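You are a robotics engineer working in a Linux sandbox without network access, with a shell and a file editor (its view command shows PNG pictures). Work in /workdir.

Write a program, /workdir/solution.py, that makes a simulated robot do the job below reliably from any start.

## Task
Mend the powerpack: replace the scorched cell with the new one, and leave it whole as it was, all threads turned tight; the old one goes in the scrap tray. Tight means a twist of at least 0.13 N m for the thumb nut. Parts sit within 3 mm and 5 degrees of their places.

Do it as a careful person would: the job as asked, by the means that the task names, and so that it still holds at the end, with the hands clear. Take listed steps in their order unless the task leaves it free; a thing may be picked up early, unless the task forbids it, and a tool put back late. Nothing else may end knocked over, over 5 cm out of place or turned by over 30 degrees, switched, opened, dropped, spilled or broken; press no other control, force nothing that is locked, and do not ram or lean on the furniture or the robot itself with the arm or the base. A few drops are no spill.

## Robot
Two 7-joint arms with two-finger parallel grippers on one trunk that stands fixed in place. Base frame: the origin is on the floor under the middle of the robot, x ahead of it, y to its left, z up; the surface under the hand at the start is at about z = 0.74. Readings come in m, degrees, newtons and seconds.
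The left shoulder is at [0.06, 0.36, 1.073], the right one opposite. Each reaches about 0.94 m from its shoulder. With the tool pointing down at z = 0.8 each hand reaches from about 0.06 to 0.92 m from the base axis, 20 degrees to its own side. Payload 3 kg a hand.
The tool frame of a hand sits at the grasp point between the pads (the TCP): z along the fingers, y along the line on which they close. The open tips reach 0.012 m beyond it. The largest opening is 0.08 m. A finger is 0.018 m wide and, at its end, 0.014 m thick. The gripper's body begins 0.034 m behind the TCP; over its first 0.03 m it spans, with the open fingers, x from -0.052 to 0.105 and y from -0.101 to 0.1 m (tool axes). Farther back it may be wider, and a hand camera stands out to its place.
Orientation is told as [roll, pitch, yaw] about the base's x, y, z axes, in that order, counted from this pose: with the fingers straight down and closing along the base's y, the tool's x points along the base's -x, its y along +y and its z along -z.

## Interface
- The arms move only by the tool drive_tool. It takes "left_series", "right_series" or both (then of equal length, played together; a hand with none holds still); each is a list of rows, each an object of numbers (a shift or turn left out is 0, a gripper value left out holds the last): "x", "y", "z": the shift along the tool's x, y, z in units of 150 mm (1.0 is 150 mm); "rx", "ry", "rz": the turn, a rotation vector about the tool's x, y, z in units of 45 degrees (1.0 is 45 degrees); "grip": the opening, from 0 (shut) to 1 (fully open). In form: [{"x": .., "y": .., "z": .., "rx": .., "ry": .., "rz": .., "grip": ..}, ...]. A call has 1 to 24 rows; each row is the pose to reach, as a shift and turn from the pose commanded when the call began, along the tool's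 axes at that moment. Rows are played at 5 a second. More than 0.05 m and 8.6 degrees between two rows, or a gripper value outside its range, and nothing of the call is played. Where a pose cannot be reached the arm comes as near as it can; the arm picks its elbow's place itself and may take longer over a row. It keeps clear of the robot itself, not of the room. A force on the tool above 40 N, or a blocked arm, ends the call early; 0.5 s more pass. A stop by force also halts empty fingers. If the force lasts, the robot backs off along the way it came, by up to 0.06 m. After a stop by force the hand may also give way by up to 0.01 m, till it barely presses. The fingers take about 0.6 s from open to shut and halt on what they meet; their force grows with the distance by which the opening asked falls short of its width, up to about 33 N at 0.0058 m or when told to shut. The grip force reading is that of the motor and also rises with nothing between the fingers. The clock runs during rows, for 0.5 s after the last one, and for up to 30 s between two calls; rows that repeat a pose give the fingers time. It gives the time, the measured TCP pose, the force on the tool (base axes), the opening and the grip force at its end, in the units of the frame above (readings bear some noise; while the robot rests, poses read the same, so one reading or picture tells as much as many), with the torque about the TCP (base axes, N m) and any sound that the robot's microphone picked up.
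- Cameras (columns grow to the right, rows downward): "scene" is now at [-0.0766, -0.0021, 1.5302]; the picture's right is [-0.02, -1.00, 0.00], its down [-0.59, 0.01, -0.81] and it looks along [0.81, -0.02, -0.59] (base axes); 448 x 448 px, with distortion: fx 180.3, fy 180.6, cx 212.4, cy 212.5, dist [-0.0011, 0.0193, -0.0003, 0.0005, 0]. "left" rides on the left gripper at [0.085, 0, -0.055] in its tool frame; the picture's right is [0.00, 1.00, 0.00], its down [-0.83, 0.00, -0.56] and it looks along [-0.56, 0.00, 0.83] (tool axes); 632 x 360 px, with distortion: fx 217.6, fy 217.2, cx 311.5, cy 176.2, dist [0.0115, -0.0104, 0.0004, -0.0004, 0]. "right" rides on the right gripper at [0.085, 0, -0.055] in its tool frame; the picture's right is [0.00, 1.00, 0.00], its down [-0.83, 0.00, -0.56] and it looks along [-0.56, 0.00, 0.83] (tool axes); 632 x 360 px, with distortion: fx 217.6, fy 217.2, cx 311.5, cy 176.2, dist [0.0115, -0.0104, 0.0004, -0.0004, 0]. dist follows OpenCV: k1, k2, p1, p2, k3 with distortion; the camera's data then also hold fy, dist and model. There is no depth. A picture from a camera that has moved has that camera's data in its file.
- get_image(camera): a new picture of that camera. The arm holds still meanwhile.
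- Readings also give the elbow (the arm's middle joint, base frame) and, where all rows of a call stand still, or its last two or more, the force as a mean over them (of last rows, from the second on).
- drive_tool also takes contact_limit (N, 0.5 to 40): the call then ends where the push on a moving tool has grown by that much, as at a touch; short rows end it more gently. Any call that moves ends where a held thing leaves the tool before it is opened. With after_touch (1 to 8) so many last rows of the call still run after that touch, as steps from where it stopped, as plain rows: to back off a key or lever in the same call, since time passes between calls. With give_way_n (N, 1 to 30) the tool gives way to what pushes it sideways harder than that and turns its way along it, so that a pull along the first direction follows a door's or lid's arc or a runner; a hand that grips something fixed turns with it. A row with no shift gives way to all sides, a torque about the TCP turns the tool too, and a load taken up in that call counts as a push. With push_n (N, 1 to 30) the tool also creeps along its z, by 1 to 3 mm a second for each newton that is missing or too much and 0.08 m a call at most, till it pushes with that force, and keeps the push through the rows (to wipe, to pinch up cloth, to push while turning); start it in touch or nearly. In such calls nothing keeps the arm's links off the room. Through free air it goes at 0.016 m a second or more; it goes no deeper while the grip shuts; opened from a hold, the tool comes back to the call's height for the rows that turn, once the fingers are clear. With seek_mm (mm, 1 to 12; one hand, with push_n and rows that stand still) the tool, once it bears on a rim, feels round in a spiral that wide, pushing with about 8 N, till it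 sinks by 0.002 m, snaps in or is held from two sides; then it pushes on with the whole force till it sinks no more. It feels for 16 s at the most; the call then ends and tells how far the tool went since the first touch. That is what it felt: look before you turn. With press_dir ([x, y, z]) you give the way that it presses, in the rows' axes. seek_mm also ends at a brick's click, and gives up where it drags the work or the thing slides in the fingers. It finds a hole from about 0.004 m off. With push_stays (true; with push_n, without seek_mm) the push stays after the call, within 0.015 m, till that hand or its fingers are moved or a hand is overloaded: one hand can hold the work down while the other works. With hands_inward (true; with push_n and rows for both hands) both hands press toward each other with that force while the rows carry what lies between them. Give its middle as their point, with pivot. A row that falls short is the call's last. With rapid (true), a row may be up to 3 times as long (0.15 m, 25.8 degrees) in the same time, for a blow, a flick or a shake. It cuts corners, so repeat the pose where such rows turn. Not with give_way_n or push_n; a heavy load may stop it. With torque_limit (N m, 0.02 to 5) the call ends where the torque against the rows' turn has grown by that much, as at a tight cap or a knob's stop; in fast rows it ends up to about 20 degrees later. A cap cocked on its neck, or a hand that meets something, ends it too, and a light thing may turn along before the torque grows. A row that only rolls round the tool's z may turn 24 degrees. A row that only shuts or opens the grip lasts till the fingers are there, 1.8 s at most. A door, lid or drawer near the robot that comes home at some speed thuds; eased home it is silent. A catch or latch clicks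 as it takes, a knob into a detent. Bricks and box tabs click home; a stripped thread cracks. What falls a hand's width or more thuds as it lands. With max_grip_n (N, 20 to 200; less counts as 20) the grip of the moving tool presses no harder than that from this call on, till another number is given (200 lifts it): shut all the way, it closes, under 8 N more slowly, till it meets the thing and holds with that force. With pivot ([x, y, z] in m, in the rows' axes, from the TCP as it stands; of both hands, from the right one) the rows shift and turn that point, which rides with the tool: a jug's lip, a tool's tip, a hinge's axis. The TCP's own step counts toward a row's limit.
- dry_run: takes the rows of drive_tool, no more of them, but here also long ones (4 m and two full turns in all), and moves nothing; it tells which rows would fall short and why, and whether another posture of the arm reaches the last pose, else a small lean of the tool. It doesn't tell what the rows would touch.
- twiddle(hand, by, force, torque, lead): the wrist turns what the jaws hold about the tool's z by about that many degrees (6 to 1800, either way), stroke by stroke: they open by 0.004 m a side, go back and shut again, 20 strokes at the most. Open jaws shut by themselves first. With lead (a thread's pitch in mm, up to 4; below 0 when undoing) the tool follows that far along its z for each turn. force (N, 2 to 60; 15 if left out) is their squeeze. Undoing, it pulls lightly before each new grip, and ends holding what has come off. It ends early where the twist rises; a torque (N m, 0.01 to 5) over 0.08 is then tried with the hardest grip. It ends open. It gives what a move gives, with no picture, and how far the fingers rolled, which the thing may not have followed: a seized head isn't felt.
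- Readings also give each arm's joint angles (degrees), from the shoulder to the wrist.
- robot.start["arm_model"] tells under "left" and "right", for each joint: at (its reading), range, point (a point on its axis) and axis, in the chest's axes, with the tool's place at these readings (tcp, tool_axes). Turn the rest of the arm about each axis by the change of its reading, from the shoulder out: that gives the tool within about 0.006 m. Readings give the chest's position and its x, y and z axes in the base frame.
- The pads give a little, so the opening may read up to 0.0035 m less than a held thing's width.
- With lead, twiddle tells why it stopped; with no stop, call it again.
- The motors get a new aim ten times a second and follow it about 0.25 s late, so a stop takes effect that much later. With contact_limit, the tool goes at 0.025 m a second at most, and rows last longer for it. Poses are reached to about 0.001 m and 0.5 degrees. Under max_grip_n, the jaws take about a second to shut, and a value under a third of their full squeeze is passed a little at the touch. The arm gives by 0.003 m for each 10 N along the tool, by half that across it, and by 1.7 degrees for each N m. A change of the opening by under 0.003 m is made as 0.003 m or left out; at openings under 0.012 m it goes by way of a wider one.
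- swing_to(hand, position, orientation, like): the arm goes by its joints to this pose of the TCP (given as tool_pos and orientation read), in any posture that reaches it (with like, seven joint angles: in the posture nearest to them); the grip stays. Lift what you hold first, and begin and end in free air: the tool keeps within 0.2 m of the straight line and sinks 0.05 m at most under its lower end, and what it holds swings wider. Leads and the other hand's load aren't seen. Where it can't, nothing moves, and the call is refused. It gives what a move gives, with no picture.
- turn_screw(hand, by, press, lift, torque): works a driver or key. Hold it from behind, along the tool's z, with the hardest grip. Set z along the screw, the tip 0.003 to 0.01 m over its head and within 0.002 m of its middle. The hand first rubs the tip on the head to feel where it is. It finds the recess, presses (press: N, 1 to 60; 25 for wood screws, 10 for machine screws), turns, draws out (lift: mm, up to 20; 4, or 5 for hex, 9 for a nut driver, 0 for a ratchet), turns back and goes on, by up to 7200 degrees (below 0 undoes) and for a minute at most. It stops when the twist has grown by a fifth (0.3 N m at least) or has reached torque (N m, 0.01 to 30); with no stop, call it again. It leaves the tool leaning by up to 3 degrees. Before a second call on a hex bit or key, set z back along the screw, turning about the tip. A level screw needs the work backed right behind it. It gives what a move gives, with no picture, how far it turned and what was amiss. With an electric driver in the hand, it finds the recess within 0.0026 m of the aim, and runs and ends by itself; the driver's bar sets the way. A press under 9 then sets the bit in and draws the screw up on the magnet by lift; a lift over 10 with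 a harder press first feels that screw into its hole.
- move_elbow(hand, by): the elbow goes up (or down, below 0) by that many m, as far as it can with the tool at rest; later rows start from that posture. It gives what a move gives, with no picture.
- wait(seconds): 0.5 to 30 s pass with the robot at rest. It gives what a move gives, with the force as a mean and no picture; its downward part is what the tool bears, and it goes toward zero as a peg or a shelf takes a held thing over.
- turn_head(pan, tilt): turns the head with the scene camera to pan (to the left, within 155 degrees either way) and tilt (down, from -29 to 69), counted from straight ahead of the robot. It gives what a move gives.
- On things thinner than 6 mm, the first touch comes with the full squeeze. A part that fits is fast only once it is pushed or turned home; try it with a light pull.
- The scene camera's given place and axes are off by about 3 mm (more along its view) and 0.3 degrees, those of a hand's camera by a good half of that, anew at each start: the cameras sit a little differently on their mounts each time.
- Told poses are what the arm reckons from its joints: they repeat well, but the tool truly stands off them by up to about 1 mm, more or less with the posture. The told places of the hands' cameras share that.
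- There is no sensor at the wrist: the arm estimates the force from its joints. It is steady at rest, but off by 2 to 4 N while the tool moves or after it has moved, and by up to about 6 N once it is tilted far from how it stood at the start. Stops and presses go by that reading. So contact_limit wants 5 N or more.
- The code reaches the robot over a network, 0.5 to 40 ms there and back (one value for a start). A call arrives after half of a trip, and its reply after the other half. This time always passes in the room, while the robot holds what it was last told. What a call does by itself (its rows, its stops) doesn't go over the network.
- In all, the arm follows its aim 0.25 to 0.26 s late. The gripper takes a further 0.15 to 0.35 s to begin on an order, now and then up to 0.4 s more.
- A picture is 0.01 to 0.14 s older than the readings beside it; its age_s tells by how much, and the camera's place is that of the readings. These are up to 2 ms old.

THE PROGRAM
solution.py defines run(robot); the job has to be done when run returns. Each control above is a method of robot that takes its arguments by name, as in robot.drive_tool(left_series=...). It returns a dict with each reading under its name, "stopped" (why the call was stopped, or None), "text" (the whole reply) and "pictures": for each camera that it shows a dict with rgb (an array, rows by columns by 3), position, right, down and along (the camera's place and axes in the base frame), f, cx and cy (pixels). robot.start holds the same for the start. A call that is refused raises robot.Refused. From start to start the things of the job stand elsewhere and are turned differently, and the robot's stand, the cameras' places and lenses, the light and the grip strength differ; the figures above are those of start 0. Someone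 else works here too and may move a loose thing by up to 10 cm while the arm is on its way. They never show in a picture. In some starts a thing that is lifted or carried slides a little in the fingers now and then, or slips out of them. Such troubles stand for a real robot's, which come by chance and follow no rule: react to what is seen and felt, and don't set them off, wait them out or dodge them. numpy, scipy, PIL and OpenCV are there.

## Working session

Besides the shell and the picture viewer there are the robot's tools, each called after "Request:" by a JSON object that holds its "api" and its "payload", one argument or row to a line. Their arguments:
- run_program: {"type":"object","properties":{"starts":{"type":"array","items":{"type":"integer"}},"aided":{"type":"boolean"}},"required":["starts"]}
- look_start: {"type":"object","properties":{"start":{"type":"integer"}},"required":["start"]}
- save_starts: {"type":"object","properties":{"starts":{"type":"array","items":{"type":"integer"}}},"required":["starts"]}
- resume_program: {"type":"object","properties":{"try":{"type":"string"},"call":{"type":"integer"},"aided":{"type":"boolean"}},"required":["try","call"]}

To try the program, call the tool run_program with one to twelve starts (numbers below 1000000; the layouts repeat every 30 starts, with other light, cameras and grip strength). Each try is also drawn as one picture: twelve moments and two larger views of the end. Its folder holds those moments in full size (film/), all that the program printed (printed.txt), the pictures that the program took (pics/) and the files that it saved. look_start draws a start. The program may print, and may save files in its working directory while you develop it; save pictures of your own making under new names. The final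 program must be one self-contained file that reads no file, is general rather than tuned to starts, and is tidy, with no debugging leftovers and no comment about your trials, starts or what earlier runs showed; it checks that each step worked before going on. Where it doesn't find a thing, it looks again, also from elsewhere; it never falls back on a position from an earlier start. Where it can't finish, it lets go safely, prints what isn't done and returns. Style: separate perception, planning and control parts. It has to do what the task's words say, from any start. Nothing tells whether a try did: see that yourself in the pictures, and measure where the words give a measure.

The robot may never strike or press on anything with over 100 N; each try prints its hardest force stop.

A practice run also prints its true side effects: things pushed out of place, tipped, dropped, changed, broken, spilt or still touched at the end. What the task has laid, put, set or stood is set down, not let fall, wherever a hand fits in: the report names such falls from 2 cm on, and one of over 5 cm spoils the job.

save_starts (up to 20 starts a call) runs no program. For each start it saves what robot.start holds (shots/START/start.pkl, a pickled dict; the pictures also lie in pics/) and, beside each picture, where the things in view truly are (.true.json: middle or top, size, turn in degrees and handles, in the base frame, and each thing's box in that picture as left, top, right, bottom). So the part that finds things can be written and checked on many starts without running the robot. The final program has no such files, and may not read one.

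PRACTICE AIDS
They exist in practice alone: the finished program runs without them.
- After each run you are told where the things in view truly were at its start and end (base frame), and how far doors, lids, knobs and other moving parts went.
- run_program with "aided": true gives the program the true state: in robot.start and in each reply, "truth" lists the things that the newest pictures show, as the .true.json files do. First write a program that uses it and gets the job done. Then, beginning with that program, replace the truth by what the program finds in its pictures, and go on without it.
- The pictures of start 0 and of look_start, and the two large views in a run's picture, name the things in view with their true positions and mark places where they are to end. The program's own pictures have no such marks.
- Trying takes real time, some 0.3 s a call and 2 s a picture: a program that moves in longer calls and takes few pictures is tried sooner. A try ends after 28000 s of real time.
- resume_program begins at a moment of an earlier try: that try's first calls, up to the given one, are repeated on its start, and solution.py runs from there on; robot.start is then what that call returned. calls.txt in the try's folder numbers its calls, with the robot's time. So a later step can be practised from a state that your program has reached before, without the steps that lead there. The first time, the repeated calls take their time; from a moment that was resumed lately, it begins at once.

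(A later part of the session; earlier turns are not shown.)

```bash
cd /workdir && cat src/30_plan.py src/40_control.py
```

```text
# ======================================================================== planning

SHOULDERS = {"right": (0.06, -0.36), "left": (0.06, 0.36)}
WRISTS = {"right": 90.0, "left": -90.0}
LEAST_REACH, REACH, WRIST_RANGE = 0.28, 0.77, 120.0
RESTS = {"right": at(0.35, -0.50, 1.10), "left": at(0.35, 0.58, 1.10)}
VIEWPOINTS = ([at(x, y, 1.06) for x, y in ((0.40, -0.10), (0.40, 0.20), (0.56, 0.20), (0.56, -0.10))]
              + [at(x, y, 1.06, yaw=180) for x, y in ((0.58, -0.10), (0.58, 0.15), (0.42, 0.20), (0.42, -0.10))]
              + [at(0.55, 0.20, 1.06, yaw=90), at(0.68, 0.0, 1.06, yaw=90), at(0.50, -0.30, 1.06)])
MEETING = at(0.42, 0.0, 1.0, pitch=-80.0)
CLEAR_HEIGHT = TABLE + 0.125
FULL_OPENING, FINGER_ROOM = 0.08, 0.017
LEAN = 20.0


def reaches(side, place):
    distance = apart(place, SHOULDERS[side])
    return (distance >= LEAST_REACH) & (distance <= REACH)


def turns_to(side, yaw):
    """Whether the wrist can take this yaw."""
    return abs(nearest_turn(yaw - WRISTS[side], 0, 360)) <= WRIST_RANGE


def can_take(side, pose):
    """Whether the arm can take this pose close over the table. A flat hand has to point toward the arm's shoulder."""
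    wrist = to_base(pose, [0.0, 0.0, 0.2])
    inward = apart(pose, SHOULDERS[side]) - apart(wrist, SHOULDERS[side])
    return reaches(side, pose) and reaches(side, wrist) and turns_to(side, pose[5]) and (pose[4] < 2.5 * LEAN or inward < -0.06)


def yaws_near(side, wanted):
    """Yaws that the wrist can take, the nearest to the wanted one first."""
    return sorted(WRISTS[side] + np.arange(-WRIST_RANGE, WRIST_RANGE + 1, 15.0), key=lambda yaw: abs(yaw - wanted))


def hand_points(opening):
    """Points on the hand, in its own frame: the fingers, the body, the camera with its mount, and the wrist."""
    parts = [lattice([-0.009, 0.009], [side * (opening / 2 + out) for side in ENDS for out in (0.0, thickness)], [z])
             for z, thickness in ((-0.012, 0.014), (0.008, 0.02), (0.028, 0.028))]
    across = np.linspace(-0.104, 0.104, 22)
    parts += [lattice([-0.026, -0.009, 0.009, 0.026], across, [0.03]), lattice([-0.033, 0.033], across, np.linspace(0.045, 0.125, 7))]
    parts += [lattice([x], [-0.022, -0.007, 0.007, 0.022], [z]) for x, z in (
        (-0.108, 0.07), (-0.1, 0.057), (-0.089, 0.044), (-0.078, 0.05), (-0.067, 0.057), (-0.055, 0.065), (-0.043, 0.074),
        (0.04, 0.04), (0.054, 0.04), (0.054, 0.062), (0.054, 0.084))]
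    return np.concatenate(parts + [ring(0.05, 0.12), ring(0.06, 0.16), ring(0.065, 0.2)])


def hand_over(thing, pose, yaw):
    """The hand's pose at which it holds the upright thing."""
    return at(pose[0], pose[1], pose[2] + thing.hold_at, yaw=yaw)


def leaning(pose, pitch):
    """The hand's pose, leaning so that the ends of the pads stay where they are and as high as they are."""
    tilted = at(*pose[:3], pitch=pitch, yaw=pose[5])
    tips = to_base(tilted, [[-0.009, 0.0, -0.012], [0.009, 0.0, -0.012]])
    return tilted + at(*0.005 * turned(*tilted[3:])[:2, 2], pose[2] - 0.012 - tips[:, 2].min())


def standing_up(thing, yaw):
    """The hand's pose at which it holds a fallen thing so that it can stand it up."""
    waist = to_base(thing.pose, [0.0, 0.0, thing.waist])
    return leaning(at(*waist[:2], thing.floor + Thing.hold_at, yaw=yaw), thing.leans[0])


def grips(thing, side, seat):
    """The poses at which a hand can pick the thing up, in groups, the best first: straight over it, or,
    if it has fallen over, leaning so that it can be stood up."""
    pose, groups, any_yaw = thing.pose, [], yaws_near(side, WRISTS[side])
    if thing.period:
        if 40 < tilt(pose) < 140:
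            return []
        depth = np.ptp(to_base(at(roll=pose[3]), thing.hull)[:, 2]) / 2
        spots = [at(*thing.middle + x * turned(*pose[3:])[:, 0]) + at(z=thing.hold_at - depth) for x in (0.0, 0.03, -0.03, 0.055, -0.055)]
        turns = [pose[5] - seat[5] + np.array([0, 180])]
    elif tilt(pose) < 45:
        spots, turns = [hand_over(thing, pose, 0.0)], [any_yaw]
    else:
        lying = tilt(pose) < 135
        groups = [[standing_up(thing, yaw) for yaw in ([pose[5]] if lying else any_yaw)]]
        spots = [at(*thing.middle[:2], thing.floor + Thing.hold_at)]
        turns = [pose[5] + np.array(yaws) for yaws in ([0, 180, 90, 270], [25, -25, 155, 205])] if lying else [any_yaw]
    groups += [[leaning(spot + at(yaw=yaw), pitch) for yaw in yaws] for yaws in turns for pitch in (0, LEAN, -LEAN, 2 * LEAN) for spot in spots]
    return [[grip for grip in group if can_take(side, grip)] for group in groups]


def attitudes(hand, turn):
    """The ways to set the held thing down, the best first, as poses over the origin. A round thing is
    stood up as far as the hand can lean, and left to tip the last few degrees by itself."""
    thing, axes = hand.held, turned(*hand.hold[3:])

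    def resting(pitch):
        hand_pose = hand.placing(at(pitch=pitch))
        return at(z=TABLE + hand.lowest(hand_pose) - hand_pose[2], pitch=pitch)

    if thing.period:
        pitch = 0.0 if axes[2, 2] > 0 else -180.0
        yaws = hand.aim[5] + (0.0 if axes[1, 1] > 0 else 180.0) + np.array([-90, 90] if turn else [0, -90, 90])
    else:
        most = nearest_turn(np.degrees(np.arctan2(axes[0, 2], axes[2, 2])), -90, 360) + thing.leans[1]
        pitches = [min(most, rest) for rest in (0.0, -90.0, -180.0) if axes[1, 1] > 0.95 and most > rest - 17]
        pitch = next((pitch for pitch in pitches if thing.but(pose=resting(pitch)).floor < TABLE + 0.005), -90.0)
        yaws = sorted(np.arange(0, 360, 30), key=lambda yaw: abs(nearest_turn(yaw - hand.aim[5], 0, 360)))
    return [resting(pitch) + at(yaw=yaw) for yaw in yaws]


def settled(thing, pose):
    """The pose in which the thing comes to rest on the table from this one."""
    level = at(*pose[:2], pitch=nearest_turn(0.0, pose[4], 90), yaw=pose[5])
    return level + at(z=TABLE - to_base(level, thing.hull)[:, 2].min())


def span(thing, hold):
    """The size of a thing between the fingers at this hold."""
    return np.ptp(to_base(hold, thing.hull)[:, 1])


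def opening_for(thing, hold):
    return min(span(thing, hold) + FINGER_ROOM, FULL_OPENING)


class Table:
    """A map of the table: where it was seen bare, and how high it is built up elsewhere.
    It is `charted` where it was seen bare or by a thing of the job at some time."""

    STEP = 0.004
    XS, YS = np.arange(0.16, 0.96, STEP), np.arange(-0.6, 0.7, STEP)
    POINTS = lattice(XS, YS, [TABLE])
    MARGINS = (0.05, 0.028, 0.014)

    def __init__(self, things):
        self.things = things
        self.bare = np.zeros((len(self.XS), len(self.YS)), bool)
        self.charted = self.bare.copy()

    def note(self, view):
        self.bare |= (view.share("table", self.POINTS[:, None]) > 0.7).reshape(self.bare.shape)
        sure = self._known([thing for thing in self.things if thing.strayed]) > 0
        self.charted |= self.bare | ndimage.binary_dilation(sure, iterations=3)

    def still_free(self, view, thing, pose):
        """Whether the view shows the table bare where the thing is to lie; what is not, is noted."""
        room = ndimage.distance_transform_edt(~self._footprint(to_base(pose, thing.hull))) * self.STEP < 0.012
        taken = room & (view.share("wood", self.POINTS[:, None]) < 0.3).reshape(self.bare.shape)
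        if taken.sum() < 6:
            return True
        self.bare &= ~taken
        return False

    def _cells(self, points):
        cells = np.rint((points[:, :2] - self.POINTS[0, :2]) / self.STEP)
        return np.clip(cells, 0, np.array(self.bare.shape) - 1).astype(np.int32)

    def _footprint(self, points):
        return cv2.fillConvexPoly(np.zeros(self.bare.shape, np.uint8), cv2.convexHull(self._cells(points)[:, ::-1].copy()), 1) > 0

    def _known(self, without=()):
        heights = np.zeros(self.bare.shape)
        for thing in (thing for thing in self.things if thing.pose is not None and thing not in without):
            for hull in (to_base(thing.pose, points) for points in thing.relief):
                heights = np.maximum(heights, self._footprint(hull) * (hull[:, 2].max() - TABLE))
        return ndimage.maximum_filter(heights, 3)

    def _edge(self):
        """The row of the map at which the table begins; the floor in front of it may look like it."""
        ahead = self.bare[:, np.abs(self.YS) < 0.15].mean(axis=1) > 0.7
        return np.argmax(ndimage.binary_opening(ahead, iterations=3))

    def heights(self, without=()):
        """How high things stand. What is neither bare nor known counts as the higher the broader it is."""
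        strange = ~self.bare & ~ndimage.binary_dilation(self._known() > 0, iterations=2)
        strange[:self._edge()] = False
        guessed = np.minimum(0.015 + 1.4 * self.STEP * ndimage.distance_transform_edt(strange), 0.28) * strange
        return np.maximum(self._known(without), guessed)

    def _depth(self, heights, points):
        return max(0.0, float((heights[tuple(self._cells(points).T)] + TABLE - points[:, 2]).max()))

    def overlap(self, heights, hand_pose, opening):
        """How deep the hand would reach into what stands on the table."""
        return self._depth(heights, to_base(hand_pose, hand_points(opening)))

    def freest(self, hand_poses, opening, without=()):
        """The first of these poses among those that leave the hand the most room."""
        heights = self.heights(without)
        return min(hand_poses, key=lambda pose: round(self.overlap(heights, pose, opening), 3))

    def grip(self, thing, sides, seat):
        """The side and the pose of the hand that gets at the thing best; None if no hand does."""
        heights = self.heights((thing,))
        maps = [ndimage.maximum_filter(heights, size) for size in (7, 3, 1)]
        for allowed, side in product((0.002, 0.009), sides):
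            for group in grips(thing, side, seat):
                for built_up, pose in product(maps, group):
                    if self.overlap(built_up, pose, opening_for(thing, relative(pose, thing.pose))) < allowed:
                        return side, pose
        return None, None

    def vantage(self, thing, side, wanted):
        """The pose nearest to the wanted one at which the hand is free and its camera has the thing in sight."""
        heights, top = self.heights((thing,)), to_base(thing.pose, thing.hull)

        def hindrance(pose):
            rays = top + np.linspace(0.1, 1.0, 19)[:, None, None] * (to_base(pose, View.EYE) - top)
            return round(self.overlap(heights, pose - at(z=0.01), FULL_OPENING), 3), round(self._depth(heights, rays.reshape(-1, 3)), 2)

        yaws = [wanted[5]] + yaws_near(side, nearest_turn(wanted[5], WRISTS[side], 360))
        return min((at(*wanted[:2], wanted[2] + up, yaw=yaw) for up in (0.0, 0.04, 0.08) for yaw in yaws if turns_to(side, yaw)), key=hindrance)

    def places(self, thing, near=None, radius=0.16, ruled_out=()):
        """The places at which to look for the thing; after a fall it can only be where nothing else stood."""
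        wanted = self.charted.flatten() | (not thing.strayed)
        if near is not None:
            wanted &= apart(self.POINTS, near) < radius
        for place in ruled_out:
            wanted &= apart(self.POINTS, place) > 0.015
        return self.POINTS[wanted]

    def others(self, thing):
        return [other for other in self.things if other is not thing and other.pose is not None and not other.lost]

    def _room(self, thing):
        """How far each place is from the nearest one that is not free for the thing."""
        free = self.bare & (self._known((thing,)) == 0)
        free[:self._edge()] = False
        return self.STEP * ndimage.distance_transform_edt(free)

    def lies_free(self, thing):
        return thing.floor < TABLE + 0.012 and self._room(thing)[self._footprint(to_base(thing.pose, thing.hull))].min() > 0.008

    def parking(self, hand, near, turn):
        """A free place for the held thing from which it can be picked up again: near the given one,
        and best with nothing but the bare table on the way there."""
        thing, side = hand.held, hand.side
        heights, room, ways = self.heights(), self._room(thing), attitudes(hand, turn)
        outline = np.concatenate([thing.hull, border(*np.ptp(thing.hull[:, :2], axis=0), 0.0)]) if thing.period else thing.hull
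        for margin in self.MARGINS:
            points = self.POINTS[(room.ravel() > margin + thing.width / 2) & (self.POINTS[:, 0] > 0.33)][::3]
            points = points[reaches("right", points) & reaches(side, points)]
            routes = (points + share * (hand.aim[:3] - points) for share in np.linspace(0.1, 0.6, 6))
            crowding = sum(np.maximum(0.03 - room[tuple(self._cells(route).T)], 0.0) for route in routes)
            for point, way in product(points[np.argsort(apart(points, near) + crowding)], ways):
                pose = way + at(*point[:2])
                if room[tuple(self._cells(to_base(pose, outline)).T)].min() > margin and can_take(side, hand.placing(pose)):
                    left = thing.but(pose=settled(thing, pose))
                    next_grip = [standing_up(left, pose[5])] if not thing.period and tilt(left.pose) > 45 else []
                    if all(can_take("right", grip) for grip in next_grip) and all(
                            self.overlap(heights, grip, thing.width + 2 * FINGER_ROOM) < 0.002 for grip in [hand.placing(pose), *next_grip]):
                        return pose
        return None

    def dragging(self, thing):
        """The side of the hand, its pose with the fingertips on top of the thing, and the shift
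        that drags the thing toward the open table; None if no hand gets there."""
        heights, room = self.heights((thing,)), self._room(thing)
        ease = np.where(room > 0, np.minimum(room, 0.05), -0.1)
        covered = self.POINTS[self._footprint(to_base(thing.pose, thing.hull)).ravel()]
        shift = max((at(*way) for way in ring(0.09, 0.0, count=24)),
                    key=lambda way: sum(ease[tuple(self._cells(covered + share * way[:3]).T)].sum() for share in (0.2, 0.4, 0.7, 1.0)))
        top = at(*thing.middle[:2], to_base(thing.pose, thing.hull)[:, 2].max() + 0.012)
        tall = ndimage.maximum_filter(heights * (heights > 0.028), 5)
        for side, pitch in product(SHOULDERS, (0, LEAN, 2 * LEAN)):
            for pose in (leaning(top + at(yaw=yaw), pitch) for yaw in yaws_near(side, WRISTS[side])):
                slipped_off = pose + at(z=TABLE + 0.012 - top[2])
                if can_take(side, pose) and can_take(side, pose + shift) and self.overlap(heights, pose, 0.0) < 0.002 and all(
                        self.overlap(tall, slipped_off + share * shift, 0.0) < 0.002 for share in np.linspace(0, 1, 8)):
                    return side, pose, shift
        return None, None, None


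# ========================================================================= control


class Mishap(Exception):
    """A step went wrong in a way that another try may mend."""


class Hand:
    """One arm. `pose` is where it reads to be and `aim` where it is reckoned to be commanded.
    `held` is the thing in its fingers and `hold` that thing's pose in the frame of the hand."""

    TO_TOOL = np.array([-1.0, 1.0, -1.0])
    ROWS, SHIFT_UNIT, TURN_UNIT = 22, 0.15, 45.0
    TOUCH, PRESS = 6.0, 6.0

    def __init__(self, robot, side):
        self.robot, self.side = robot, side
        self.mount, self.held, self.hold = np.zeros(6), None, None
        self._read(robot.start)
        self.aim = self.pose.copy()

    def _read(self, reply):
        self.pose = at(*reply[self.side + "_tool_pos"], *reply[self.side + "_orientation"])
        self.gap, self.rolled = reply[self.side + "_finger_gap"], reply.get("fingers rolled", 0.0)
        way = self.pose[:2] - SHOULDERS[self.side]
        wound = np.degrees(np.arctan2(way[1], way[0])) - np.sign(WRISTS[self.side]) * reply[self.side + "_joint angles"][6]
        self.pose[5] = nearest_turn(self.pose[5], wound, 360)

    def _call(self, control, end=None, **arguments):
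        """Runs a control of the robot that should lead to the pose `end`; gives the reason if it stopped."""
        try:
            reply = control(**arguments)
        except self.robot.Refused as refusal:
            raise Mishap(f"the robot refused a move ({refusal})") from refusal
        self._read(reply)
        self.aim = self.pose.copy() if reply["stopped"] or end is None else end.copy()
        return reply["stopped"]

    def _drive(self, poses, opening=None, **options):
        grip = {} if opening is None else {"grip": float(min(opening / FULL_OPENING, 1.0))}
        rows = {self.side + "_series": [dict(self._row(pose), **grip) for pose in poses]}
        return self._call(self.robot.drive_tool, poses[-1], **rows, **options)

    def _row(self, pose):
        shift = to_own(self.aim, pose[:3]) * self.TO_TOOL / self.SHIFT_UNIT
        turn = Rotation.from_matrix(turned(*self.aim[3:]).T @ turned(*pose[3:])).as_rotvec(degrees=True)
        return dict(zip(("x", "y", "z", "rx", "ry", "rz"), map(float, (*shift, *(turn * self.TO_TOOL / self.TURN_UNIT)))))

    def _line(self, end, step, opening=None, **options):
        way = end - self.aim
        count = int(np.ceil(max(np.linalg.norm(way[:3]) / step, np.linalg.norm(way[3:]) / 7.5, 1e-6)))
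        poses = [self.aim + way * k / count for k in range(1, count + 1)] + [end]
        for first in range(0, len(poses), self.ROWS):
            stopped = self._drive(poses[first:first + self.ROWS], opening, **options)
            if stopped:
                self.check_fingers()
                return stopped
        return None

    def move(self, pose, opening=None, step=None):
        """Goes straight through free air."""
        stopped = self._line(pose, step or (0.025 if self.held else 0.04), opening)
        if stopped or np.linalg.norm(self.pose[:3] - pose[:3]) > 0.006:
            self.aim = self.pose.copy()
            raise Mishap(f"the {self.side} hand did not get to its place ({stopped or 'out of reach'})")
        self.aim += 0.3 * (self.pose - self.aim)

    def move_level(self, height, step=None):
        """Goes straight up or down to this height."""
        self.move(at(*self.aim[:2], height, *self.aim[3:]), step=step)

    def lowest(self, pose):
        """How far the hand and what it holds reach below the TCP."""
        points = hand_points(self.gap)
        if self.held:
            points = np.concatenate([points, to_base(self.hold, self.held.hull)])
        return pose[2] - to_base(pose, points)[:, 2].min()

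    def rise(self, height=0.0):
        height = max(height, CLEAR_HEIGHT + self.lowest(self.aim))
        if self.aim[2] < height - 0.002:
            self.move_level(height)

    def travel(self, pose, opening=None):
        """Goes up, across and down, and feels its way where things may stand; a short way it goes straight."""
        pose = at(*pose[:5], nearest_turn(pose[5], WRISTS[self.side], 360))
        if apart(pose, self.aim) <= 0.012 and np.abs(pose[3:] - self.aim[3:]).max() <= 8:
            self.move(pose, opening)
            return
        height = max(pose[2], CLEAR_HEIGHT + self.lowest(pose))
        self.rise(height)
        self.move(at(*pose[:2], max(height, self.aim[2]), *pose[3:]), opening)
        if self.aim[2] > height + 0.001:
            self.move_level(height)
        if height > pose[2] + 0.001 and self.lower(pose[2], 0.005):
            raise Mishap(f"the {self.side} hand met something on the way down")

    def settle(self, pose):
        """Goes to the pose and makes up for what the arm falls short by."""
        for _ in range(3):
            self.travel(pose)
            if np.linalg.norm(self.pose[:3] - pose[:3]) < 0.0004:
                break
            self.aim[:3] = self.pose[:3]

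    def lower(self, height, step=0.002):
        """Goes straight down to the height or till it touches; gives the height of a touch, else None."""
        for _ in range(4):
            before = self.pose[2]
            if not self._line(at(*self.aim[:2], height, *self.aim[3:]), step, contact_limit=self.TOUCH):
                return None
            if before - self.pose[2] < 0.0015:
                break
        return self.pose[2]

    def drag(self, shift):
        """Goes level by the shift while the fingertips press down on what they touch."""
        down = to_own(self.aim, self.aim[:3] - (0.0, 0.0, 1.0)) * self.TO_TOOL
        self._line(self.aim + shift, 0.005, push_n=self.PRESS, press_dir=down.tolist())
        self.aim = self.pose.copy()

    def set_opening(self, opening):
        self._drive([self.aim], opening)

    def holds(self):
        return abs(self.gap - span(self.held, at(*self.hold[:5], nearest_turn(0.0, self.hold[5], 90)))) < 0.0045

    def check_fingers(self):
        """Gives up the held thing as lost if the fingers have shut past it."""
        if self.held and not self.holds():
            thing = self.held
            thing.pose = at(*self.pose[:2], TABLE, yaw=self.pose[5] + self.hold[5])
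            thing.lost = thing.strayed = True
            self.release()
            raise Mishap(f"the {thing.name} has left the fingers")

    def pinch(self, width):
        """Shuts the fingers on a part of the pack that is this wide."""
        self.set_opening(0.0)
        if abs(self.gap - width) > 0.003:
            raise Mishap("the fingers did not get hold of the pack")

    def take(self, thing, pose):
        """Shuts the fingers on the thing, which is at this pose and lines up with them."""
        self.set_opening(0.0)
        has_heading = thing.period or 45 < tilt(pose) < 135
        pose = at(*pose[:3], nearest_turn(0.0, pose[3], 180), pose[4], nearest_turn(self.pose[5], pose[5], 90) if has_heading else self.pose[5])
        self.held, self.hold = thing, relative(at(*self.pose[:3], 0.0, *self.pose[4:]), pose)
        self.hold[1] -= to_base(self.hold, thing.hull)[:, 1].mean()
        if not self.holds():
            self.release()
            raise Mishap(f"the fingers did not get the {thing.name}")
        thing.pose = None

    def release(self):
        self.set_opening(opening_for(self.held, self.hold))
        self.held = self.hold = None

    def placing(self, pose):
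        """The hand's pose that puts the held thing at this pose."""
        return compose(pose, relative(self.hold, at()))

    def twiddle(self, angle, torque):
        """Turns the nut between the fingers by the angle at most (below 0: undoes it); gives why it stopped."""
        lead = float(np.sign(angle)) * THREAD_PITCH * 1000
        return self._call(self.robot.twiddle, hand=self.side, by=angle, force=30, torque=torque, lead=lead) or ""

    def look(self):
        picture = self.robot.get_image(camera=self.side)["pictures"][self.side]
        return View(picture, self.pose, self.mount, self.gap)
```

```bash
cd /workdir && sed -n 1,290p src/50_job.py
```

```text
# ========================================================================= the job


class Unfinished(Exception):
    """The job cannot go on."""


class Job:
    TRIES = 8
    SNUG, TIGHTENING, PROOF = 0.12, 0.19, 0.16
    ALL_THE_WAY, SLACK = 3600, 0.0006
    FEELING = np.concatenate([np.zeros((1, 3)), ring(0.0015, 0.0, count=6), ring(0.003, 0.0, count=8)])

    def __init__(self, robot):
        self.right, self.left = Hand(robot, "right"), Hand(robot, "left")
        self.hand = self.right
        self.pack, self.tray = Pack("powerpack"), Tray("scrap tray")
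        self.lid, self.frame = Lid("lid"), Frame("frame")
        self.new, self.old = Cell("new cell"), ScorchedCell("scorched cell")
        self.nuts = {end: Nut("thumb nut") for end in ENDS}
        self.loose = [self.lid, self.frame, self.new, self.old, *self.nuts.values()]
        self.table = Table([self.pack, self.tray, *self.loose])
        self.home, self.lid_seat, self.frame_seat = None, at(z=LID_SEAT), at(z=FRAME_SEAT)
        self.surveyed = self.scrapped = self.swapped = self.checked = False
        self.screwed, self.tight = set(), set()

    # ---- the steps in their order

    def to_do(self):
        """The steps that are left, as (what is to be done, how it is done), from what was last seen."""
        pack, nut = self.pack, dict(zip(ENDS, ("the first thumb nut", "the second thumb nut")))
        opening = not self.swapped or (pack.lid and not pack.frame)
        cocked = [end for end in self.screwed if pack.nuts[end] > 0.003]
        askew = apart(studs(pack.pose), studs(self.home)).max() if self.screwed else 0.0
        fallen = [thing for thing in self.loose if thing.strayed and not thing.lost and thing.pose is not None]
        steps = [
            *[(f"put the {thing.name} on a free place", partial(self.clear_away, thing), self.in_the_way(thing))
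              for thing in sorted(fallen, key=lambda thing: -thing.middle[2])],
            *[(f"find the {thing.name}", partial(self.find, thing), thing.lost) for thing in (self.tray, *self.loose)],
            *[(f"take {nut[end]} off", partial(self.remove_nut, end), end in (pack.nuts if opening else cocked)) for end in ENDS],
            ("take the lid off", self.remove_lid, opening and pack.lid),
            ("take the frame off", self.remove_frame, opening and pack.frame),
            ("put the scorched cell in the tray", self.scrap_old, not self.scrapped),
            ("put the new cell in", self.insert_new, not self.swapped),
            ("put the frame back", self.replace_frame, opening or not pack.frame),
            ("put the lid back", self.replace_lid, opening or not pack.lid),
            *[(f"screw {nut[end]} on", partial(self.replace_nut, end), end not in self.screwed) for end in ENDS],
            ("set the pack straight", self.straighten, len(self.screwed) == 2 and askew > (0.003 if len(self.tight) == 2 else 0.015)),
            *[(f"tighten {nut[end]}", partial(self.tighten_nut, end), end not in self.tight) for end in ENDS],
            ("see that the scorched cell is still in the tray", self.check_tray, not self.checked),
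        ]
        return [(what, step) for what, step, needed in steps if needed]

    def work(self):
        """Looks, does the next step, and so on till none is left."""
        tries = Counter()
        while True:
            what = "see how the work stands"
            try:
                self.let_go()
                self.take_stock()
                if not self.to_do():
                    return
                what, step = self.to_do()[0]
                if tries[what] < self.TRIES:
                    step()
            except Mishap as mishap:
                print(f"While trying to {what}: {mishap}.")
            tries[what] += 1
            if tries[what] > self.TRIES:
                raise Unfinished(f"too many tries to {what}")

    def leave(self):
        """Sets down what is still held and takes the hands clear of the work."""
        for _ in range(3):
            try:
                self.let_go()
                self.right.travel(RESTS["right"])
                return
            except (Mishap, Unfinished) as trouble:
                print(f"While clearing the hands: {trouble}.")

    def in_the_way(self, thing):
        scrapped = thing is self.old and self.tray.pose is not None and self.tray.contains(thing, thing.pose)
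        return not scrapped and not self.table.lies_free(thing)

    def clear_away(self, thing):
        self.pick_up(thing, at())
        self.park()

    def remove_nut(self, end):
        """A nut that lies loose on its stud is first given its thread, or undoing it would drag the pack round."""
        hand = self.hand
        self.screwed.discard(end)
        self.tight.clear()
        self.reach_nut(end)
        if self.pack.nuts[end] > 0.003:
            hand.twiddle(180, self.SNUG)
        if "come off" not in self.turn_nut(end, -self.ALL_THE_WAY, self.TIGHTENING + 0.02):
            raise Mishap("the nut does not come off")
        hand.take(self.nuts[end], hand.pose - at(z=Nut.hold_at))
        self.lift(0.012)
        self.park()

    def remove_lid(self):
        self.take_off(self.lid, self.lid_seat)
        self.park()

    def remove_frame(self):
        self.take_off(self.frame, self.frame_seat)
        self.park()

    def scrap_old(self):
        scorched = [socket for socket, scorched in self.pack.cells.items() if scorched]
        if len(scorched) == 1 and self.old.pose is None:
            self.take_off(self.old, at(SOCKET_X[scorched[0]], 0.0, SOCKET_FLOOR))
        elif self.old.pose is not None and not scorched:
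            if self.old_in_tray():
                self.scrapped = True
                return
            self.pick(self.old)
        else:
            raise Mishap("the scorched cell cannot be told from the others")
        self.close_in(self.tray, lambda: at(*self.tray.pose[:2], 0.95, yaw=self.hand.aim[5]))
        floor = self.tray.pose + at(z=TRAY_FLOOR)
        hand_poses = [hand_over(self.old, floor, yaw) for yaw in yaws_near(self.hand.side, self.hand.aim[5])]
        self.set_down(at(*floor[:3], yaw=self.table.freest(hand_poses, self.old.width + FINGER_ROOM, (self.tray,))[5]))
        self.scrapped = self.old_in_tray()

    def old_in_tray(self):
        self.close_in(self.old, lambda: at(*self.old.pose[:2], 0.91, yaw=self.hand.aim[5]))
        self.close_in(self.tray, lambda: at(*self.tray.pose[:2], 0.91, yaw=self.hand.aim[5]))
        return self.tray.contains(self.old, self.old.pose)

    def check_tray(self):
        self.scrapped = self.checked = self.old_in_tray()

    def insert_new(self):
        empty = [x for socket, x in enumerate(SOCKET_X) if socket not in self.pack.cells]
        if len(empty) != 1:
            raise Mishap("the empty socket cannot be told from the others")
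        self.pick(self.new)
        self.seat(at(empty[0], 0.0, SOCKET_FLOOR), HOLDER_TOP + 0.006, 0.008)

    def replace_frame(self):
        if self.frame.pose is not None:
            self.pick(self.frame, self.frame_seat)
            self.seat(self.frame_seat, STUD_TOP, 0.003)
            return
        under = self.pick(self.lid, self.lid_seat) - at(z=FRAME_HEIGHT)
        sureness, pose = recognise(self.look_beside(under, self.pack.pose), self.frame, under)
        if sureness >= SURE:
            self.frame.pose = pose
        else:
            self.seat_lid()

    def replace_lid(self):
        self.pick(self.lid, self.lid_seat)
        self.seat_lid()

    def seat_lid(self):
        self.seat(self.lid_seat, STUD_TOP + (0.0 if self.pack.frame else FRAME_HEIGHT), 0.003)
        self.pack.frame = frame_shows(self.look_from(compose(self.pack.pose, at(0.0, 0.12, 0.14, yaw=-90))), self.pack.pose)

    def replace_nut(self, end):
        """The lid rocks on the cells, so the first nut stays just short of it till the second is on."""
        if end in self.pack.nuts:
            self.reach_nut(end)
        else:
            self.pick(self.nuts[end])
            self.seat(at(end * STUD_X, 0.0, NUT_SEAT + THREAD_LENGTH), STUD_TOP, 0.002)
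            self.hand.move_level(TABLE + NUT_SEAT + THREAD_LENGTH + Nut.hold_at)
        if -end in self.screwed:
            self.snug_nut(end)
        else:
            rise = min(self.pack.nuts.get(end, THREAD_LENGTH), THREAD_LENGTH)
            self.turn_nut(end, 360 * max(rise - self.SLACK, 0.0) / THREAD_PITCH, self.SNUG)
        self.screwed.add(end)

    def snug_nut(self, end):
        if "torque" not in self.turn_nut(end, self.ALL_THE_WAY, self.SNUG):
            raise Mishap("the nut does not come down on the lid")

    def tighten_nut(self, end):
        """Tightening one nut also draws the other tight, so the last one is tried before it is turned."""
        self.reach_nut(end)
        if not self.tight:
            self.snug_nut(end)
            self.hand.twiddle(65, self.TIGHTENING)
        for _ in range(3):
            if "torque" in self.hand.twiddle(10, self.PROOF):
                self.tight.add(end)
                return
            self.hand.twiddle(20, self.TIGHTENING)
        raise Mishap("the nut still turns")

    def straighten(self):
        """Lifts the closed pack a little by its lid and sets it where it stood before the nuts were turned."""
        hand, grip = self.hand, at(z=LID_SEAT + Lid.hold_at)
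        self.reach(compose(self.pack.pose, grip), Lid.width + FINGER_ROOM)
        try:
            hand.pinch(Lid.width)
            self.lift(0.005)
            hand.move(compose(self.home, grip) + at(z=0.005), step=0.005)
        finally:
            hand.lower(TABLE + grip[2] - 0.002)
            hand.set_opening(Lid.width + FINGER_ROOM)

    # ---- looking

    def take_stock(self):
        """Looks what is on the pack, and finds what has left it and is not known to be elsewhere."""
        if not self.surveyed:
            self.survey()
        self.inspect()
        pack = self.pack
        self.screwed &= set(pack.nuts)
        self.tight &= self.screwed
        if not pack.lid and not pack.frame:
            self.swapped = len(pack.cells) == len(SOCKET_X) and not any(pack.cells.values())
        self.account_for(self.lid, pack.lid)
        self.account_for(self.frame, pack.frame or pack.lid or (self.frame.pose is None and self.lid_is_raised()))
        self.account_for(self.old, any(pack.cells.values()) or (not self.swapped and (pack.lid or pack.frame)))
        self.account_for(self.new, self.swapped)
        self.account_for(self.tray, False)
        for end in ENDS:
            self.account_for(self.nuts[end], end in pack.nuts)

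    def lid_is_raised(self):
        """Whether the lid lies as high as it does on the frame."""
        return not self.lid.lost and tilt(self.lid.pose) < 5 and abs(self.lid.pose[2] - TABLE - FRAME_HEIGHT) < 0.003

    def account_for(self, thing, stowed):
        """Looks for the thing unless it is stowed on the pack or under the lid, or its place is known."""
        if stowed:
            thing.pose, thing.lost = None, False
        elif thing.pose is None or thing.lost:
            thing.strayed = thing.strayed or thing is not self.tray and (thing.pose is not None or thing is not self.new)
            self.search(thing)

    def survey(self):
        self.left.travel(RESTS["left"])
        views = [self.look_from(viewpoint) for viewpoint in VIEWPOINTS[:4]]
        for thing in (self.pack, self.tray, self.new):
            sureness, pose = max((detect(view, thing, Table.POINTS, self.table.others(thing)) for view in views), key=lambda sight: sight[0])
            thing.pose = pose if sureness >= SURE else None
        if self.pack.pose is None:
            self.find(self.pack)
        self.pack.pose[5] = nearest_turn(self.pack.pose[5], 90, 180)
        self.inspect()
        self.calibrate()
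        self.surveyed = True

    def calibrate(self):
        """Finds how the camera sits on the hand, from views of the pack from three sides."""
        views = [self.look_from(compose(self.pack.pose, pose)) for pose in (
            at(0.0, 0.02, 0.23, yaw=90), at(0.0, 0.045, 0.16, yaw=90), at(0.01, 0.0, 0.185), at(0.0, -0.045, 0.16, yaw=-90))]
        fit = Fit(views, self.pack.shape, self.pack.pose, mount_free=(0.002,) * 3 + (0.2,) * 3)
        if fit.support < 0.6:
            raise Mishap("the views of the pack do not agree")
        self.pack.pose = self.home = fit.pose
        self.hand.mount += fit.mount_change
        if self.pack.lid:
            self.lid_seat = relative(fit.pose, lettered_way(views[-1], compose(fit.pose, at(z=LID_SEAT))))

    def inspect(self):
        """Looks where the pack is and what is on it. Turning a nut leaves that nut nearly in its place;
        if both have left theirs, someone has moved the pack, and it is at home where it now stands."""
        former = [pose for pose in (self.pack.pose, self.home) if pose is not None]
        view = self.close_in(self.pack, lambda: compose(self.pack.pose, at(0.0, -0.01, 0.18, yaw=-90)))
        vars(self.pack).update(vars(read_pack(view, self.pack)))
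        if self.home is None or min(apart(studs(self.pack.pose), studs(pose)).min() for pose in former) > 0.015:
            self.home = self.pack.pose

    def look(self):
        hand, view = self.hand, self.hand.look()
        if hand.held:
            view = view.without(to_base(hand.pose, to_base(hand.hold, hand.held.hull)))
        self.table.note(view)
        return view

    def look_from(self, pose):
        self.hand.travel(pose, None if self.hand.held else FULL_OPENING)
        return self.look()

    def look_beside(self, pose, toward):
        """Looks down past the held thing at this pose, from its side toward the given place."""
        hand = self.hand
        yaw = pose[5] if turns_to(hand.side, pose[5]) else pose[5] + 180
        aside = 0.13 if hand.held.period else 0.09
```

```bash
cd /workdir && sed -n 291,600p src/50_job.py; cat dev/hook.py; cat dev/x_chaos.py; cat brief.sh
```

```text
        sides = [compose(at(*pose[:2], TABLE, yaw=yaw), at(0.0, aside * side, 0.15 + hand.lowest(at()))) for side in ENDS]
        return self.look_from(min(sides, key=lambda side: (not reaches(hand.side, side), apart(side, toward))))

    def close_by(self, thing, yaw):
        """The hand's pose for a close look at the thing."""
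        wanted = at(*thing.middle[:2], thing.middle[2] + (0.11 if thing.period else 0.08), yaw=yaw)
        return self.table.vantage(thing, self.hand.side, wanted)

    def sight(self, thing, view, near=None, ruled_out=()):
        """Takes the thing's pose from the view; tells whether that shows it."""
        sights = (detect(view, thing, self.table.places(thing, near, radius, ruled_out), self.table.others(thing))
                  for radius in (0.03, 0.16)[near is None:])
        pose = next((pose for sureness, pose in sights if sureness >= SURE), None)
        if pose is None:
            return False
        if not thing.period and self.tray.pose is not None and self.tray.contains(thing, pose):
            eye = view.placed()[0]
            pose[:3] += (eye - pose[:3]) * TRAY_FLOOR / (eye[2] - pose[2])
        if thing.period and thing.pose is not None and not pose[3:5].any():
            pose[5] = nearest_turn(pose[5], thing.pose[5], thing.period)
        thing.pose, thing.lost = pose, False
        return True

    def search(self, thing):
        """Looks for the thing from one viewpoint after the other, the nearest to its last place first;
        tells whether it was found. What may be a fallen thing has to bear a close look."""
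        former, viewpoints, ruled_out = thing.pose, VIEWPOINTS, []
        last = self.pack.pose if former is None else former
        if last is not None:
            close = [at(*last[:2], 0.96, yaw=yaw) for yaw in (90, 0, 180) if thing.strayed and reaches("right", last)]
            viewpoints = close + sorted(VIEWPOINTS, key=lambda pose: apart(to_base(pose, [0.03, 0.0, 0.0]), last))
        thing.lost = True
        for viewpoint in viewpoints:
            view = self.look_from(viewpoint)
            while len(ruled_out) < 8 and self.sight(thing, view, ruled_out=ruled_out):
                seen = thing.middle
                if not thing.strayed or self.bears_close_look(thing):
                    return True
                ruled_out.append(seen)
                thing.pose, thing.lost = former, True
        return False

    def bears_close_look(self, thing):
        seen = thing.middle
        side = next((side for side in SHOULDERS if reaches(side, seen)), None)
        if side is None:
            return False
        self.use(side)
        there = any(self.sight(thing, self.look_from(self.close_by(thing, yaw)), seen) for yaw in (WRISTS[side], 0))
        self.use("right")
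        return there

    def find(self, thing):
        if not self.search(thing):
            raise Unfinished(f"the {thing.name} is not to be seen")

    def close_in(self, thing, viewpoint):
        """Looks at the thing from the viewpoint for its pose, till it is seen where it was expected;
        from higher up if it does not show from there although it has not moved."""
        higher = 0.0
        for _ in range(5):
            expected, view = thing.but(), self.look_from(viewpoint() + at(z=higher))
            if self.sight(thing, view, expected.middle):
                if apart(thing.middle, expected.middle) < 0.012 and abs(tilt(thing.pose) - tilt(expected.pose)) < 45:
                    return view
                continue
            thing.strayed = thing in self.loose
            if self.hand is self.left or not self.search(thing):
                break
            higher += 0.025 * (apart(thing.middle, expected.middle) < 0.012)
        thing.lost = True
        raise Mishap(f"the {thing.name} is not seen in one place")

    def check_hold(self):
        """Looks how the held thing sits in the fingers."""
        hand = self.hand
        hand.check_fingers()
        if tilt(hand.hold) < LEAN / 2:
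            hand.hold = read_hold(hand.look(), hand.held, hand.hold)

    # ---- handling

    def reach(self, hand_pose, opening):
        """Brings the open fingers down to this pose."""
        self.hand.travel(hand_pose + at(z=0.035), opening)
        self.hand.settle(hand_pose + at(z=0.02))
        if (self.hand.lower(hand_pose[2], 0.004) or 0.0) > hand_pose[2] + 0.005:
            raise Mishap("the fingers met something on the way down")

    def lift(self, height):
        self.hand.move_level(self.hand.aim[2] + height, 0.006)

    def take_off(self, thing, seat):
        """Lifts the thing from its seat on the pack."""
        pose = compose(self.pack.pose, seat)
        self.reach(hand_over(thing, pose, self.pack.pose[5]), thing.width + FINGER_ROOM)
        self.hand.take(thing, pose)
        self.lift(0.04)

    def pick(self, thing, seat=None):
        """Picks the thing up with the right hand straight over it, and gives the pose that it had. Where that
        cannot be done, it is first brought to a free place, and stood up, turned over or turned round."""
        for _ in range(8):
            pose, hold = self.pick_up(thing, seat), self.hand.hold
            central = abs(hold[0]) < 0.01
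            wrong_way = thing.period and tilt(hold) < 90 and abs(nearest_turn(hold[5] - seat[5], 0, 360)) > 90
            if self.hand is self.right and central and tilt(hold) < LEAN / 2 and not wrong_way:
                return pose
            if thing.period and central and tilt(hold) > 180 - LEAN / 2:
                self.hand_across()
            self.park(turn=wrong_way)
            self.let_go()
        raise Mishap(f"the {thing.name} does not come to lie as it is needed")

    def use(self, side):
        """Works on with this hand; the other one goes out of its way."""
        if side != self.hand.side:
            self.hand.travel(RESTS[self.hand.side])
            self.hand = self.left if side == "left" else self.right

    def pick_up(self, thing, seat):
        """Picks the thing up with the hand that gets at it best, and gives the pose that it had.
        One that has fallen where it cannot be gripped is dragged out for the next try."""

        def grip(sides):
            side, pose = self.table.grip(thing, sides, seat)
            if side is None:
                self.drag_out(thing)
                raise Mishap(f"the {thing.name} lay where the fingers could not grip it")
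            return side, pose

        self.use(grip(SHOULDERS)[0])
        hand = self.hand
        view = self.close_in(thing, lambda: self.table.vantage(
            thing, hand.side, grip([hand.side])[1] + at(z=0.09 if thing.period else 0.06)))
        if thing is self.lid and tilt(thing.pose) < 45:
            thing.pose = lettered_way(view, thing.pose)
        pose, hand_pose = thing.pose, grip([hand.side])[1]
        try:
            self.reach(hand_pose, opening_for(thing, relative(hand_pose, pose)))
            hand.take(thing, pose)
        except Mishap:
            if thing.strayed:
                self.drag_out(thing)
            raise
        self.lift(0.012)
        return pose

    def drag_out(self, thing):
        """Presses the shut fingers on the thing and draws it a little way toward the open table."""
        side, pose, shift = self.table.dragging(thing)
        thing.lost = True
        if side is None or thing.floor > TABLE + 0.02:
            return
        self.use(side)
        self.hand.travel(pose + at(z=0.02), 0.0)
        if self.hand.lower(TABLE + 0.018, 0.003):
            self.hand.drag(shift)
            thing.pose = thing.pose + shift
        self.lift(0.02)

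    def hand_across(self):
        """Passes the held thing to the other hand, which grips it from the far side and so has it turned over."""
        giver, thing = self.hand, self.hand.held
        taker = self.left if giver is self.right else self.right
        giver.travel(MEETING + at(yaw=WRISTS[giver.side]))
        pose = compose(giver.pose, giver.hold)
        hand_pose = at(*to_base(pose, [0.0, 0.0, thing.hold_at - 0.002]) - (0.0, 0.0, 0.035), pitch=MEETING[4], yaw=WRISTS[taker.side])
        taker.travel(compose(hand_pose, at(z=0.06)), thing.width + FINGER_ROOM)
        try:
            taker.move(hand_pose, step=0.01)
            giver.check_fingers()
            taker.take(thing, pose)
            giver.release()
            self.hand = taker
        finally:
            idle = giver if self.hand is taker else taker
            idle.move(compose(idle.aim, at(z=0.06)), step=0.01)
            idle.travel(RESTS[idle.side])
        taker.travel(at(*MEETING[:2], MEETING[2] - 0.05, pitch=LEAN, yaw=WRISTS[taker.side]))

    def park(self, turn=False):
        """Sets the held thing down on a free place by the pack; with `turn`, a quarter turn further."""
        hand, thing = self.hand, self.hand.held
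        hand.rise()
        view = self.look()
        for _ in range(12):
            place = self.table.parking(hand, self.pack.pose - at(x=0.14), turn)
            if place is None:
                break
            if self.table.still_free(view, thing, place):
                self.set_down(place)
                self.close_in(thing, partial(self.close_by, thing, hand.aim[5]))
                thing.strayed = tilt(thing.pose) > 5
                return
        raise Unfinished(f"there is no free place for the {thing.name}")

    def set_down(self, pose):
        hand, thing = self.hand, self.hand.held
        hand.travel(hand.placing(pose) + at(z=0.04))
        self.check_hold()
        hand_pose = hand.placing(pose)
        hand.travel(hand_pose + at(z=0.02))
        over = (hand.lower(hand_pose[2] - 0.008) or hand_pose[2]) - hand_pose[2]
        if over > 0.014:
            raise Mishap(f"something is in the way of the {thing.name}")
        hand.release()
        on_frame = thing is self.lid and self.frame.pose is None and abs(over - FRAME_HEIGHT) < 0.003
        thing.pose = settled(thing, pose) + at(z=FRAME_HEIGHT * on_frame)
        self.lift(0.03)

    def seat(self, place, entry, tolerance):
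        """Puts the held thing into its place on the pack; it begins to go in at the height `entry`."""
        hand, thing, pack = self.hand, self.hand.held, self.pack
        sureness, pose = recognise(self.look_beside(pack.pose, hand.pose), pack, pack.pose, (4, 3, 2))
        if sureness < SURE or apart(pose, pack.pose) > 0.003:
            raise Mishap("the pack is no longer where it was")
        hand.travel(hand.placing(compose(pack.pose, place)) + at(z=CLEAR_HEIGHT - TABLE - place[2]))
        for offset in self.FEELING:
            self.check_hold()
            hand_pose = hand.placing(compose(pack.pose, place + at(*offset)))
            hand.settle(hand_pose + at(z=entry + 0.004 - place[2]))
            touch = hand.lower(hand_pose[2] - 0.007)
            if touch is not None and touch < hand_pose[2] + tolerance:
                hand.release()
                return
            hand.move_level(hand_pose[2] + entry + 0.004 - place[2], 0.006)
        raise Mishap(f"the {thing.name} does not go into its place")

    def reach_nut(self, end):
        rise = self.pack.nuts[end] if self.pack.nuts[end] > 0.002 else 0.0
        seat = compose(self.pack.pose, at(end * STUD_X, 0.0, NUT_SEAT + min(rise, THREAD_LENGTH)))
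        self.reach(hand_over(Nut, seat, 90), Nut.width + 0.01)

    def turn_nut(self, end, angle, torque):
        """Turns the nut between the fingers by the angle at most; gives the reason if that stopped.
        After each round the nut is drawn back to where it was at first, since turning drags the pack."""
        hand, stopped = self.hand, ""
        anchor = to_base(self.home, [end * STUD_X, 0.0, 0.0])
        for _ in range(5):
            if stopped or abs(angle) < 45 or hand.pose[2] < TABLE + NUT_SEAT + Nut.hold_at - 0.003:
                break
            stopped = hand.twiddle(float(np.clip(angle, -1080, 1080)), torque)
            angle -= hand.rolled
            if "come off" not in stopped and 0.0015 < apart(hand.pose, anchor) < 0.04:
                hand.pinch(Nut.width)
                hand.move(at(*anchor[:2], hand.aim[2], yaw=hand.aim[5]), step=0.002)
        return stopped

    def let_go(self):
        """Sets down what the hand still holds and leaves it open and clear."""
        hand = self.hand
        hand.check_fingers()
        if hand.held:
            self.park()
        elif hand.gap < 0.028:
            hand.set_opening(0.032)
        hand.rise()
        self.use("right")


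def run(robot):
    job = Job(robot)
    try:
        job.work()
    except Unfinished as reason:
        print(f"Stopped: {reason}.")
    job.leave()
    undone = [what for what, _ in job.to_do()]
    print("Not done: " + "; ".join(undone) + "." if undone else "The powerpack is mended.")


# ---- development hooks
import traceback as _tb, json as _json, sys as _sys, time as _time, builtins as _bi
_LOG=[]; _T=[0.0]; _OUT=open('trace.txt','w')
def say(*a):
    _bi.print('%6.1f'%_T[0],*a,file=_OUT,flush=True)
def print(*a): say('PRINT',*a); _bi.print(*a)
np.set_printoptions(suppress=True,linewidth=200,precision=2)
def _f(p): return 'None' if p is None else '[%.1f %.1f %.1f | %.1f %.1f %.1f]'%(p[0]*1e3,p[1]*1e3,p[2]*1e3,*p[3:])
class _Spy:
    def __init__(s,r): s.r=r; s.start=r.start; s.Refused=r.Refused; s.n=0; s.truth=None
    def __getattr__(s,name):
        def call(**k):
            s.n+=1
            rep=getattr(s.r,name)(**k)
            if 't' in rep: _T[0]=rep['t']
            if 'right_joint angles' in rep: s.joints={k:rep[k+'_joint angles'] for k in ('left','right')}
            st=rep.get('stopped')
            if st and 'as much as was asked' not in st and name!='twiddle': say('  #%d STOP'%s.n,name,st[:150],rep.get('right_tool_pos'),rep.get('right_force'),rep.get('right_finger_gap'))
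            if name=='twiddle': say('  #%d twiddle'%s.n,k['by'],k.get('torque'),'->',rep.get('fingers rolled'),rep['right_tool_pos'],rep['right_orientation'],st)
            extra=[l for l in rep.get('text','').split('\n') if any(w in l for w in ('sound','heard','thud','click','crack','short'))]
            if extra: say('  #%d'%s.n,extra)
            if name=='get_image':
                t=rep.get('truth'); s.truth=(t['things'] if isinstance(t,dict) else t) or []
            return rep
        return call
_look=Hand.look
def _look2(self):
    v=_look(self); r=self.robot
    _LOG.append(dict(n=r.n,joints=r.joints[self.side],side=self.side,pose=self.pose.tolist(),mount=self.mount.tolist(),gap=self.gap,truth=r.truth,t=_T[0],held=self.held and self.held.name,hold=None if self.hold is None else self.hold.tolist(),by=[f.name for f in _tb.extract_stack()[::-1][1:8] if f.name!='g']))
    _json.dump(_LOG,open('log.json','w')); _look2.spy=r
    return v
Hand.look=_look2
_NAMES={'powerpack':'powerpack base','lid':'contact lid','frame':'cell frame'}
def _true(name,pose):
    c=[x for x in (_look2.spy.truth or []) if x['name']==_NAMES.get(name,name) and 'centre' in x]
    if not c or pose is None: return ''
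    x=min(c,key=lambda x:np.hypot(x['centre'][0]-pose[0],x['centre'][1]-pose[1])); return 'true %s yaw %s tilt %s'%(x['centre'],x['yaw'],x.get('tilt'))
def _wrap(cls,name,after=None):
    f=getattr(cls,name)
    def g(self,*a,**k):
        if after is None: say('#%d'%self.hand.robot.n,name,*[getattr(x,'name',None) or (_f(x) if isinstance(x,np.ndarray) else x if not callable(x) else '') for x in a])
        r=f(self,*a,**k)
        if after: after(self,r,*a)
        return r
    setattr(cls,name,g)
for _n in ('remove_nut','remove_lid','remove_frame','scrap_old','insert_new','replace_frame','replace_lid','replace_nut','tighten_nut','check_tray','search','pick_up','set_down','seat','straighten','drag_out','hand_across','clear_away'):
    if hasattr(Job,_n): _wrap(Job,_n)
_wrap(Job,'inspect',lambda s,r:say('  #%d pack'%s.hand.robot.n,_f(s.pack.pose),'lid' if s.pack.lid else 'frame' if s.pack.frame else ''.join('x' if s.pack.cells.get(k) else 'o' if k in s.pack.cells else '-' for k in range(4)),{k:round(float(v)*1e3,1) for k,v in s.pack.nuts.items()},_true('powerpack',s.pack.pose)))
_wrap(Job,'sight',lambda s,r,t,*a:(t is not s.pack or not r) and say('  #%d sight'%s.hand.robot.n,t.name,r,_f(t.pose),_true(t.name,t.pose)))
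_wrap(Job,'calibrate',lambda s,r:say('  mount',_f(s.hand.mount),'seat',_f(s.lid_seat)))
_wrap(Job,'seat_lid',lambda s,r:say('  frame shows',s.pack.frame))
_wrap(Table,'still_free',lambda s,r,v,t,p:r or say('  not free',_f(p)))
_wrap(Hand,'lower',lambda s,r,h,*a:r and say('  #%d touch %.1f over %.1f'%(s.robot.n,(r-h)*1e3,h*1e3),_f(s.pose)))
_wrap(Hand,'take',lambda s,r,*a:say('  #%d take'%s.robot.n,s.side[0],s.gap,_f(s.hold),'hand %.0f %.0f'%(s.pose[4],s.pose[5])))
_rh=read_hold
def read_hold(view,thing,hold):
    h=_rh(view,thing,hold); w=compose(view.frame,h); c=to_base(w,[0,0,{'lid':0.0075,'frame':0.0045,'thumb nut':0.0065}.get(thing.name,0.033)])
    say('  #%d hold'%_look2.spy.n,'same' if h is hold else 'SLID',_f(h),'centre',(c*1e3).round(1),_true(thing.name,w)); return h
_run=run
def run(robot):
    try: _run(_Spy(robot))
    finally: say('end')

# ---- forced drops at random rows of the carrying moves
_RNG=[None]; _WATCH=[None]; _RATE={'thumb nut':1/70,'lid':1/45,'frame':1/45,'new cell':1/50,'scorched cell':1/50}; _SEED=1; _MOST=[5]
_drive0=Hand._drive
def _drive1(self,poses,opening=None,**options):
    if _RNG[0] is None: _RNG[0]=np.random.RandomState(int(abs(self.robot.start['right_tool_pos'][0])*1e4)+_SEED)
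    if self.held and opening is None and not options and len(poses)>=3 and _MOST[0]>0:
        hit=np.flatnonzero(_RNG[0].rand(len(poses))<_RATE[self.held.name])
        if len(hit):
            k=max(hit[0]-1,0); ps=(list(poses)+[poses[-1]]*3)[:k+4]; _MOST[0]-=1
            rows=[dict(self._row(p),grip=0.0 if i<k else min(1.0,(self.gap+0.008)/0.08)) for i,p in enumerate(ps)]
            self._call(self.robot.drive_tool,None,**{self.side+'_series':rows})
            say('DROP',self.held.name,'#%d'%self.robot.n,_f(ps[min(k+2,len(ps)-1)]),[f.name for f in _tb.extract_stack()[::-1][2:7]])
            _WATCH[0]=self.held.name; _drive0(self,[self.aim],0.0)
            return 'the held thing left the tool'
    return _drive0(self,poses,opening,**options)
Hand._drive=_drive1
_look3=Hand.look
def _look4(self):
    v=_look3(self)
    if _WATCH[0]:
        names=['contact lid','cell frame'] if _WATCH[0] in ('lid','frame') else [_WATCH[0]]
        c=[(t['name'][-5:],t['centre'],t['tilt'],t['yaw']) for t in self.robot.truth if t['name'] in names]
        if len(c)>=(2 if _WATCH[0]=='thumb nut' else 1) and any(t['name']==_NAMES.get(_WATCH[0],_WATCH[0]) for t in self.robot.truth): say('LANDED #%d'%self.robot.n,c); _WATCH[0]=None
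    return v
Hand.look=_look4
#!/bin/sh
# brief.sh runs... : condensed traces
for r in "$@"; do echo "== $r"; grep -E "${PAT:-PRINT|STOP|DROP|LANDED|False|SLID|search|Error|not free}" $r/trace.txt | sed -E 's/drive_tool stopped in row [0-9]+ \((right|left) hand\): //; s/; the commanded pose is now[a-z ]*//; s/\.0\b//g; s/  +/ /g; s/thumb //; s/While trying to //' | cut -c1-${W:-170} | head -${N:-30}; done
```

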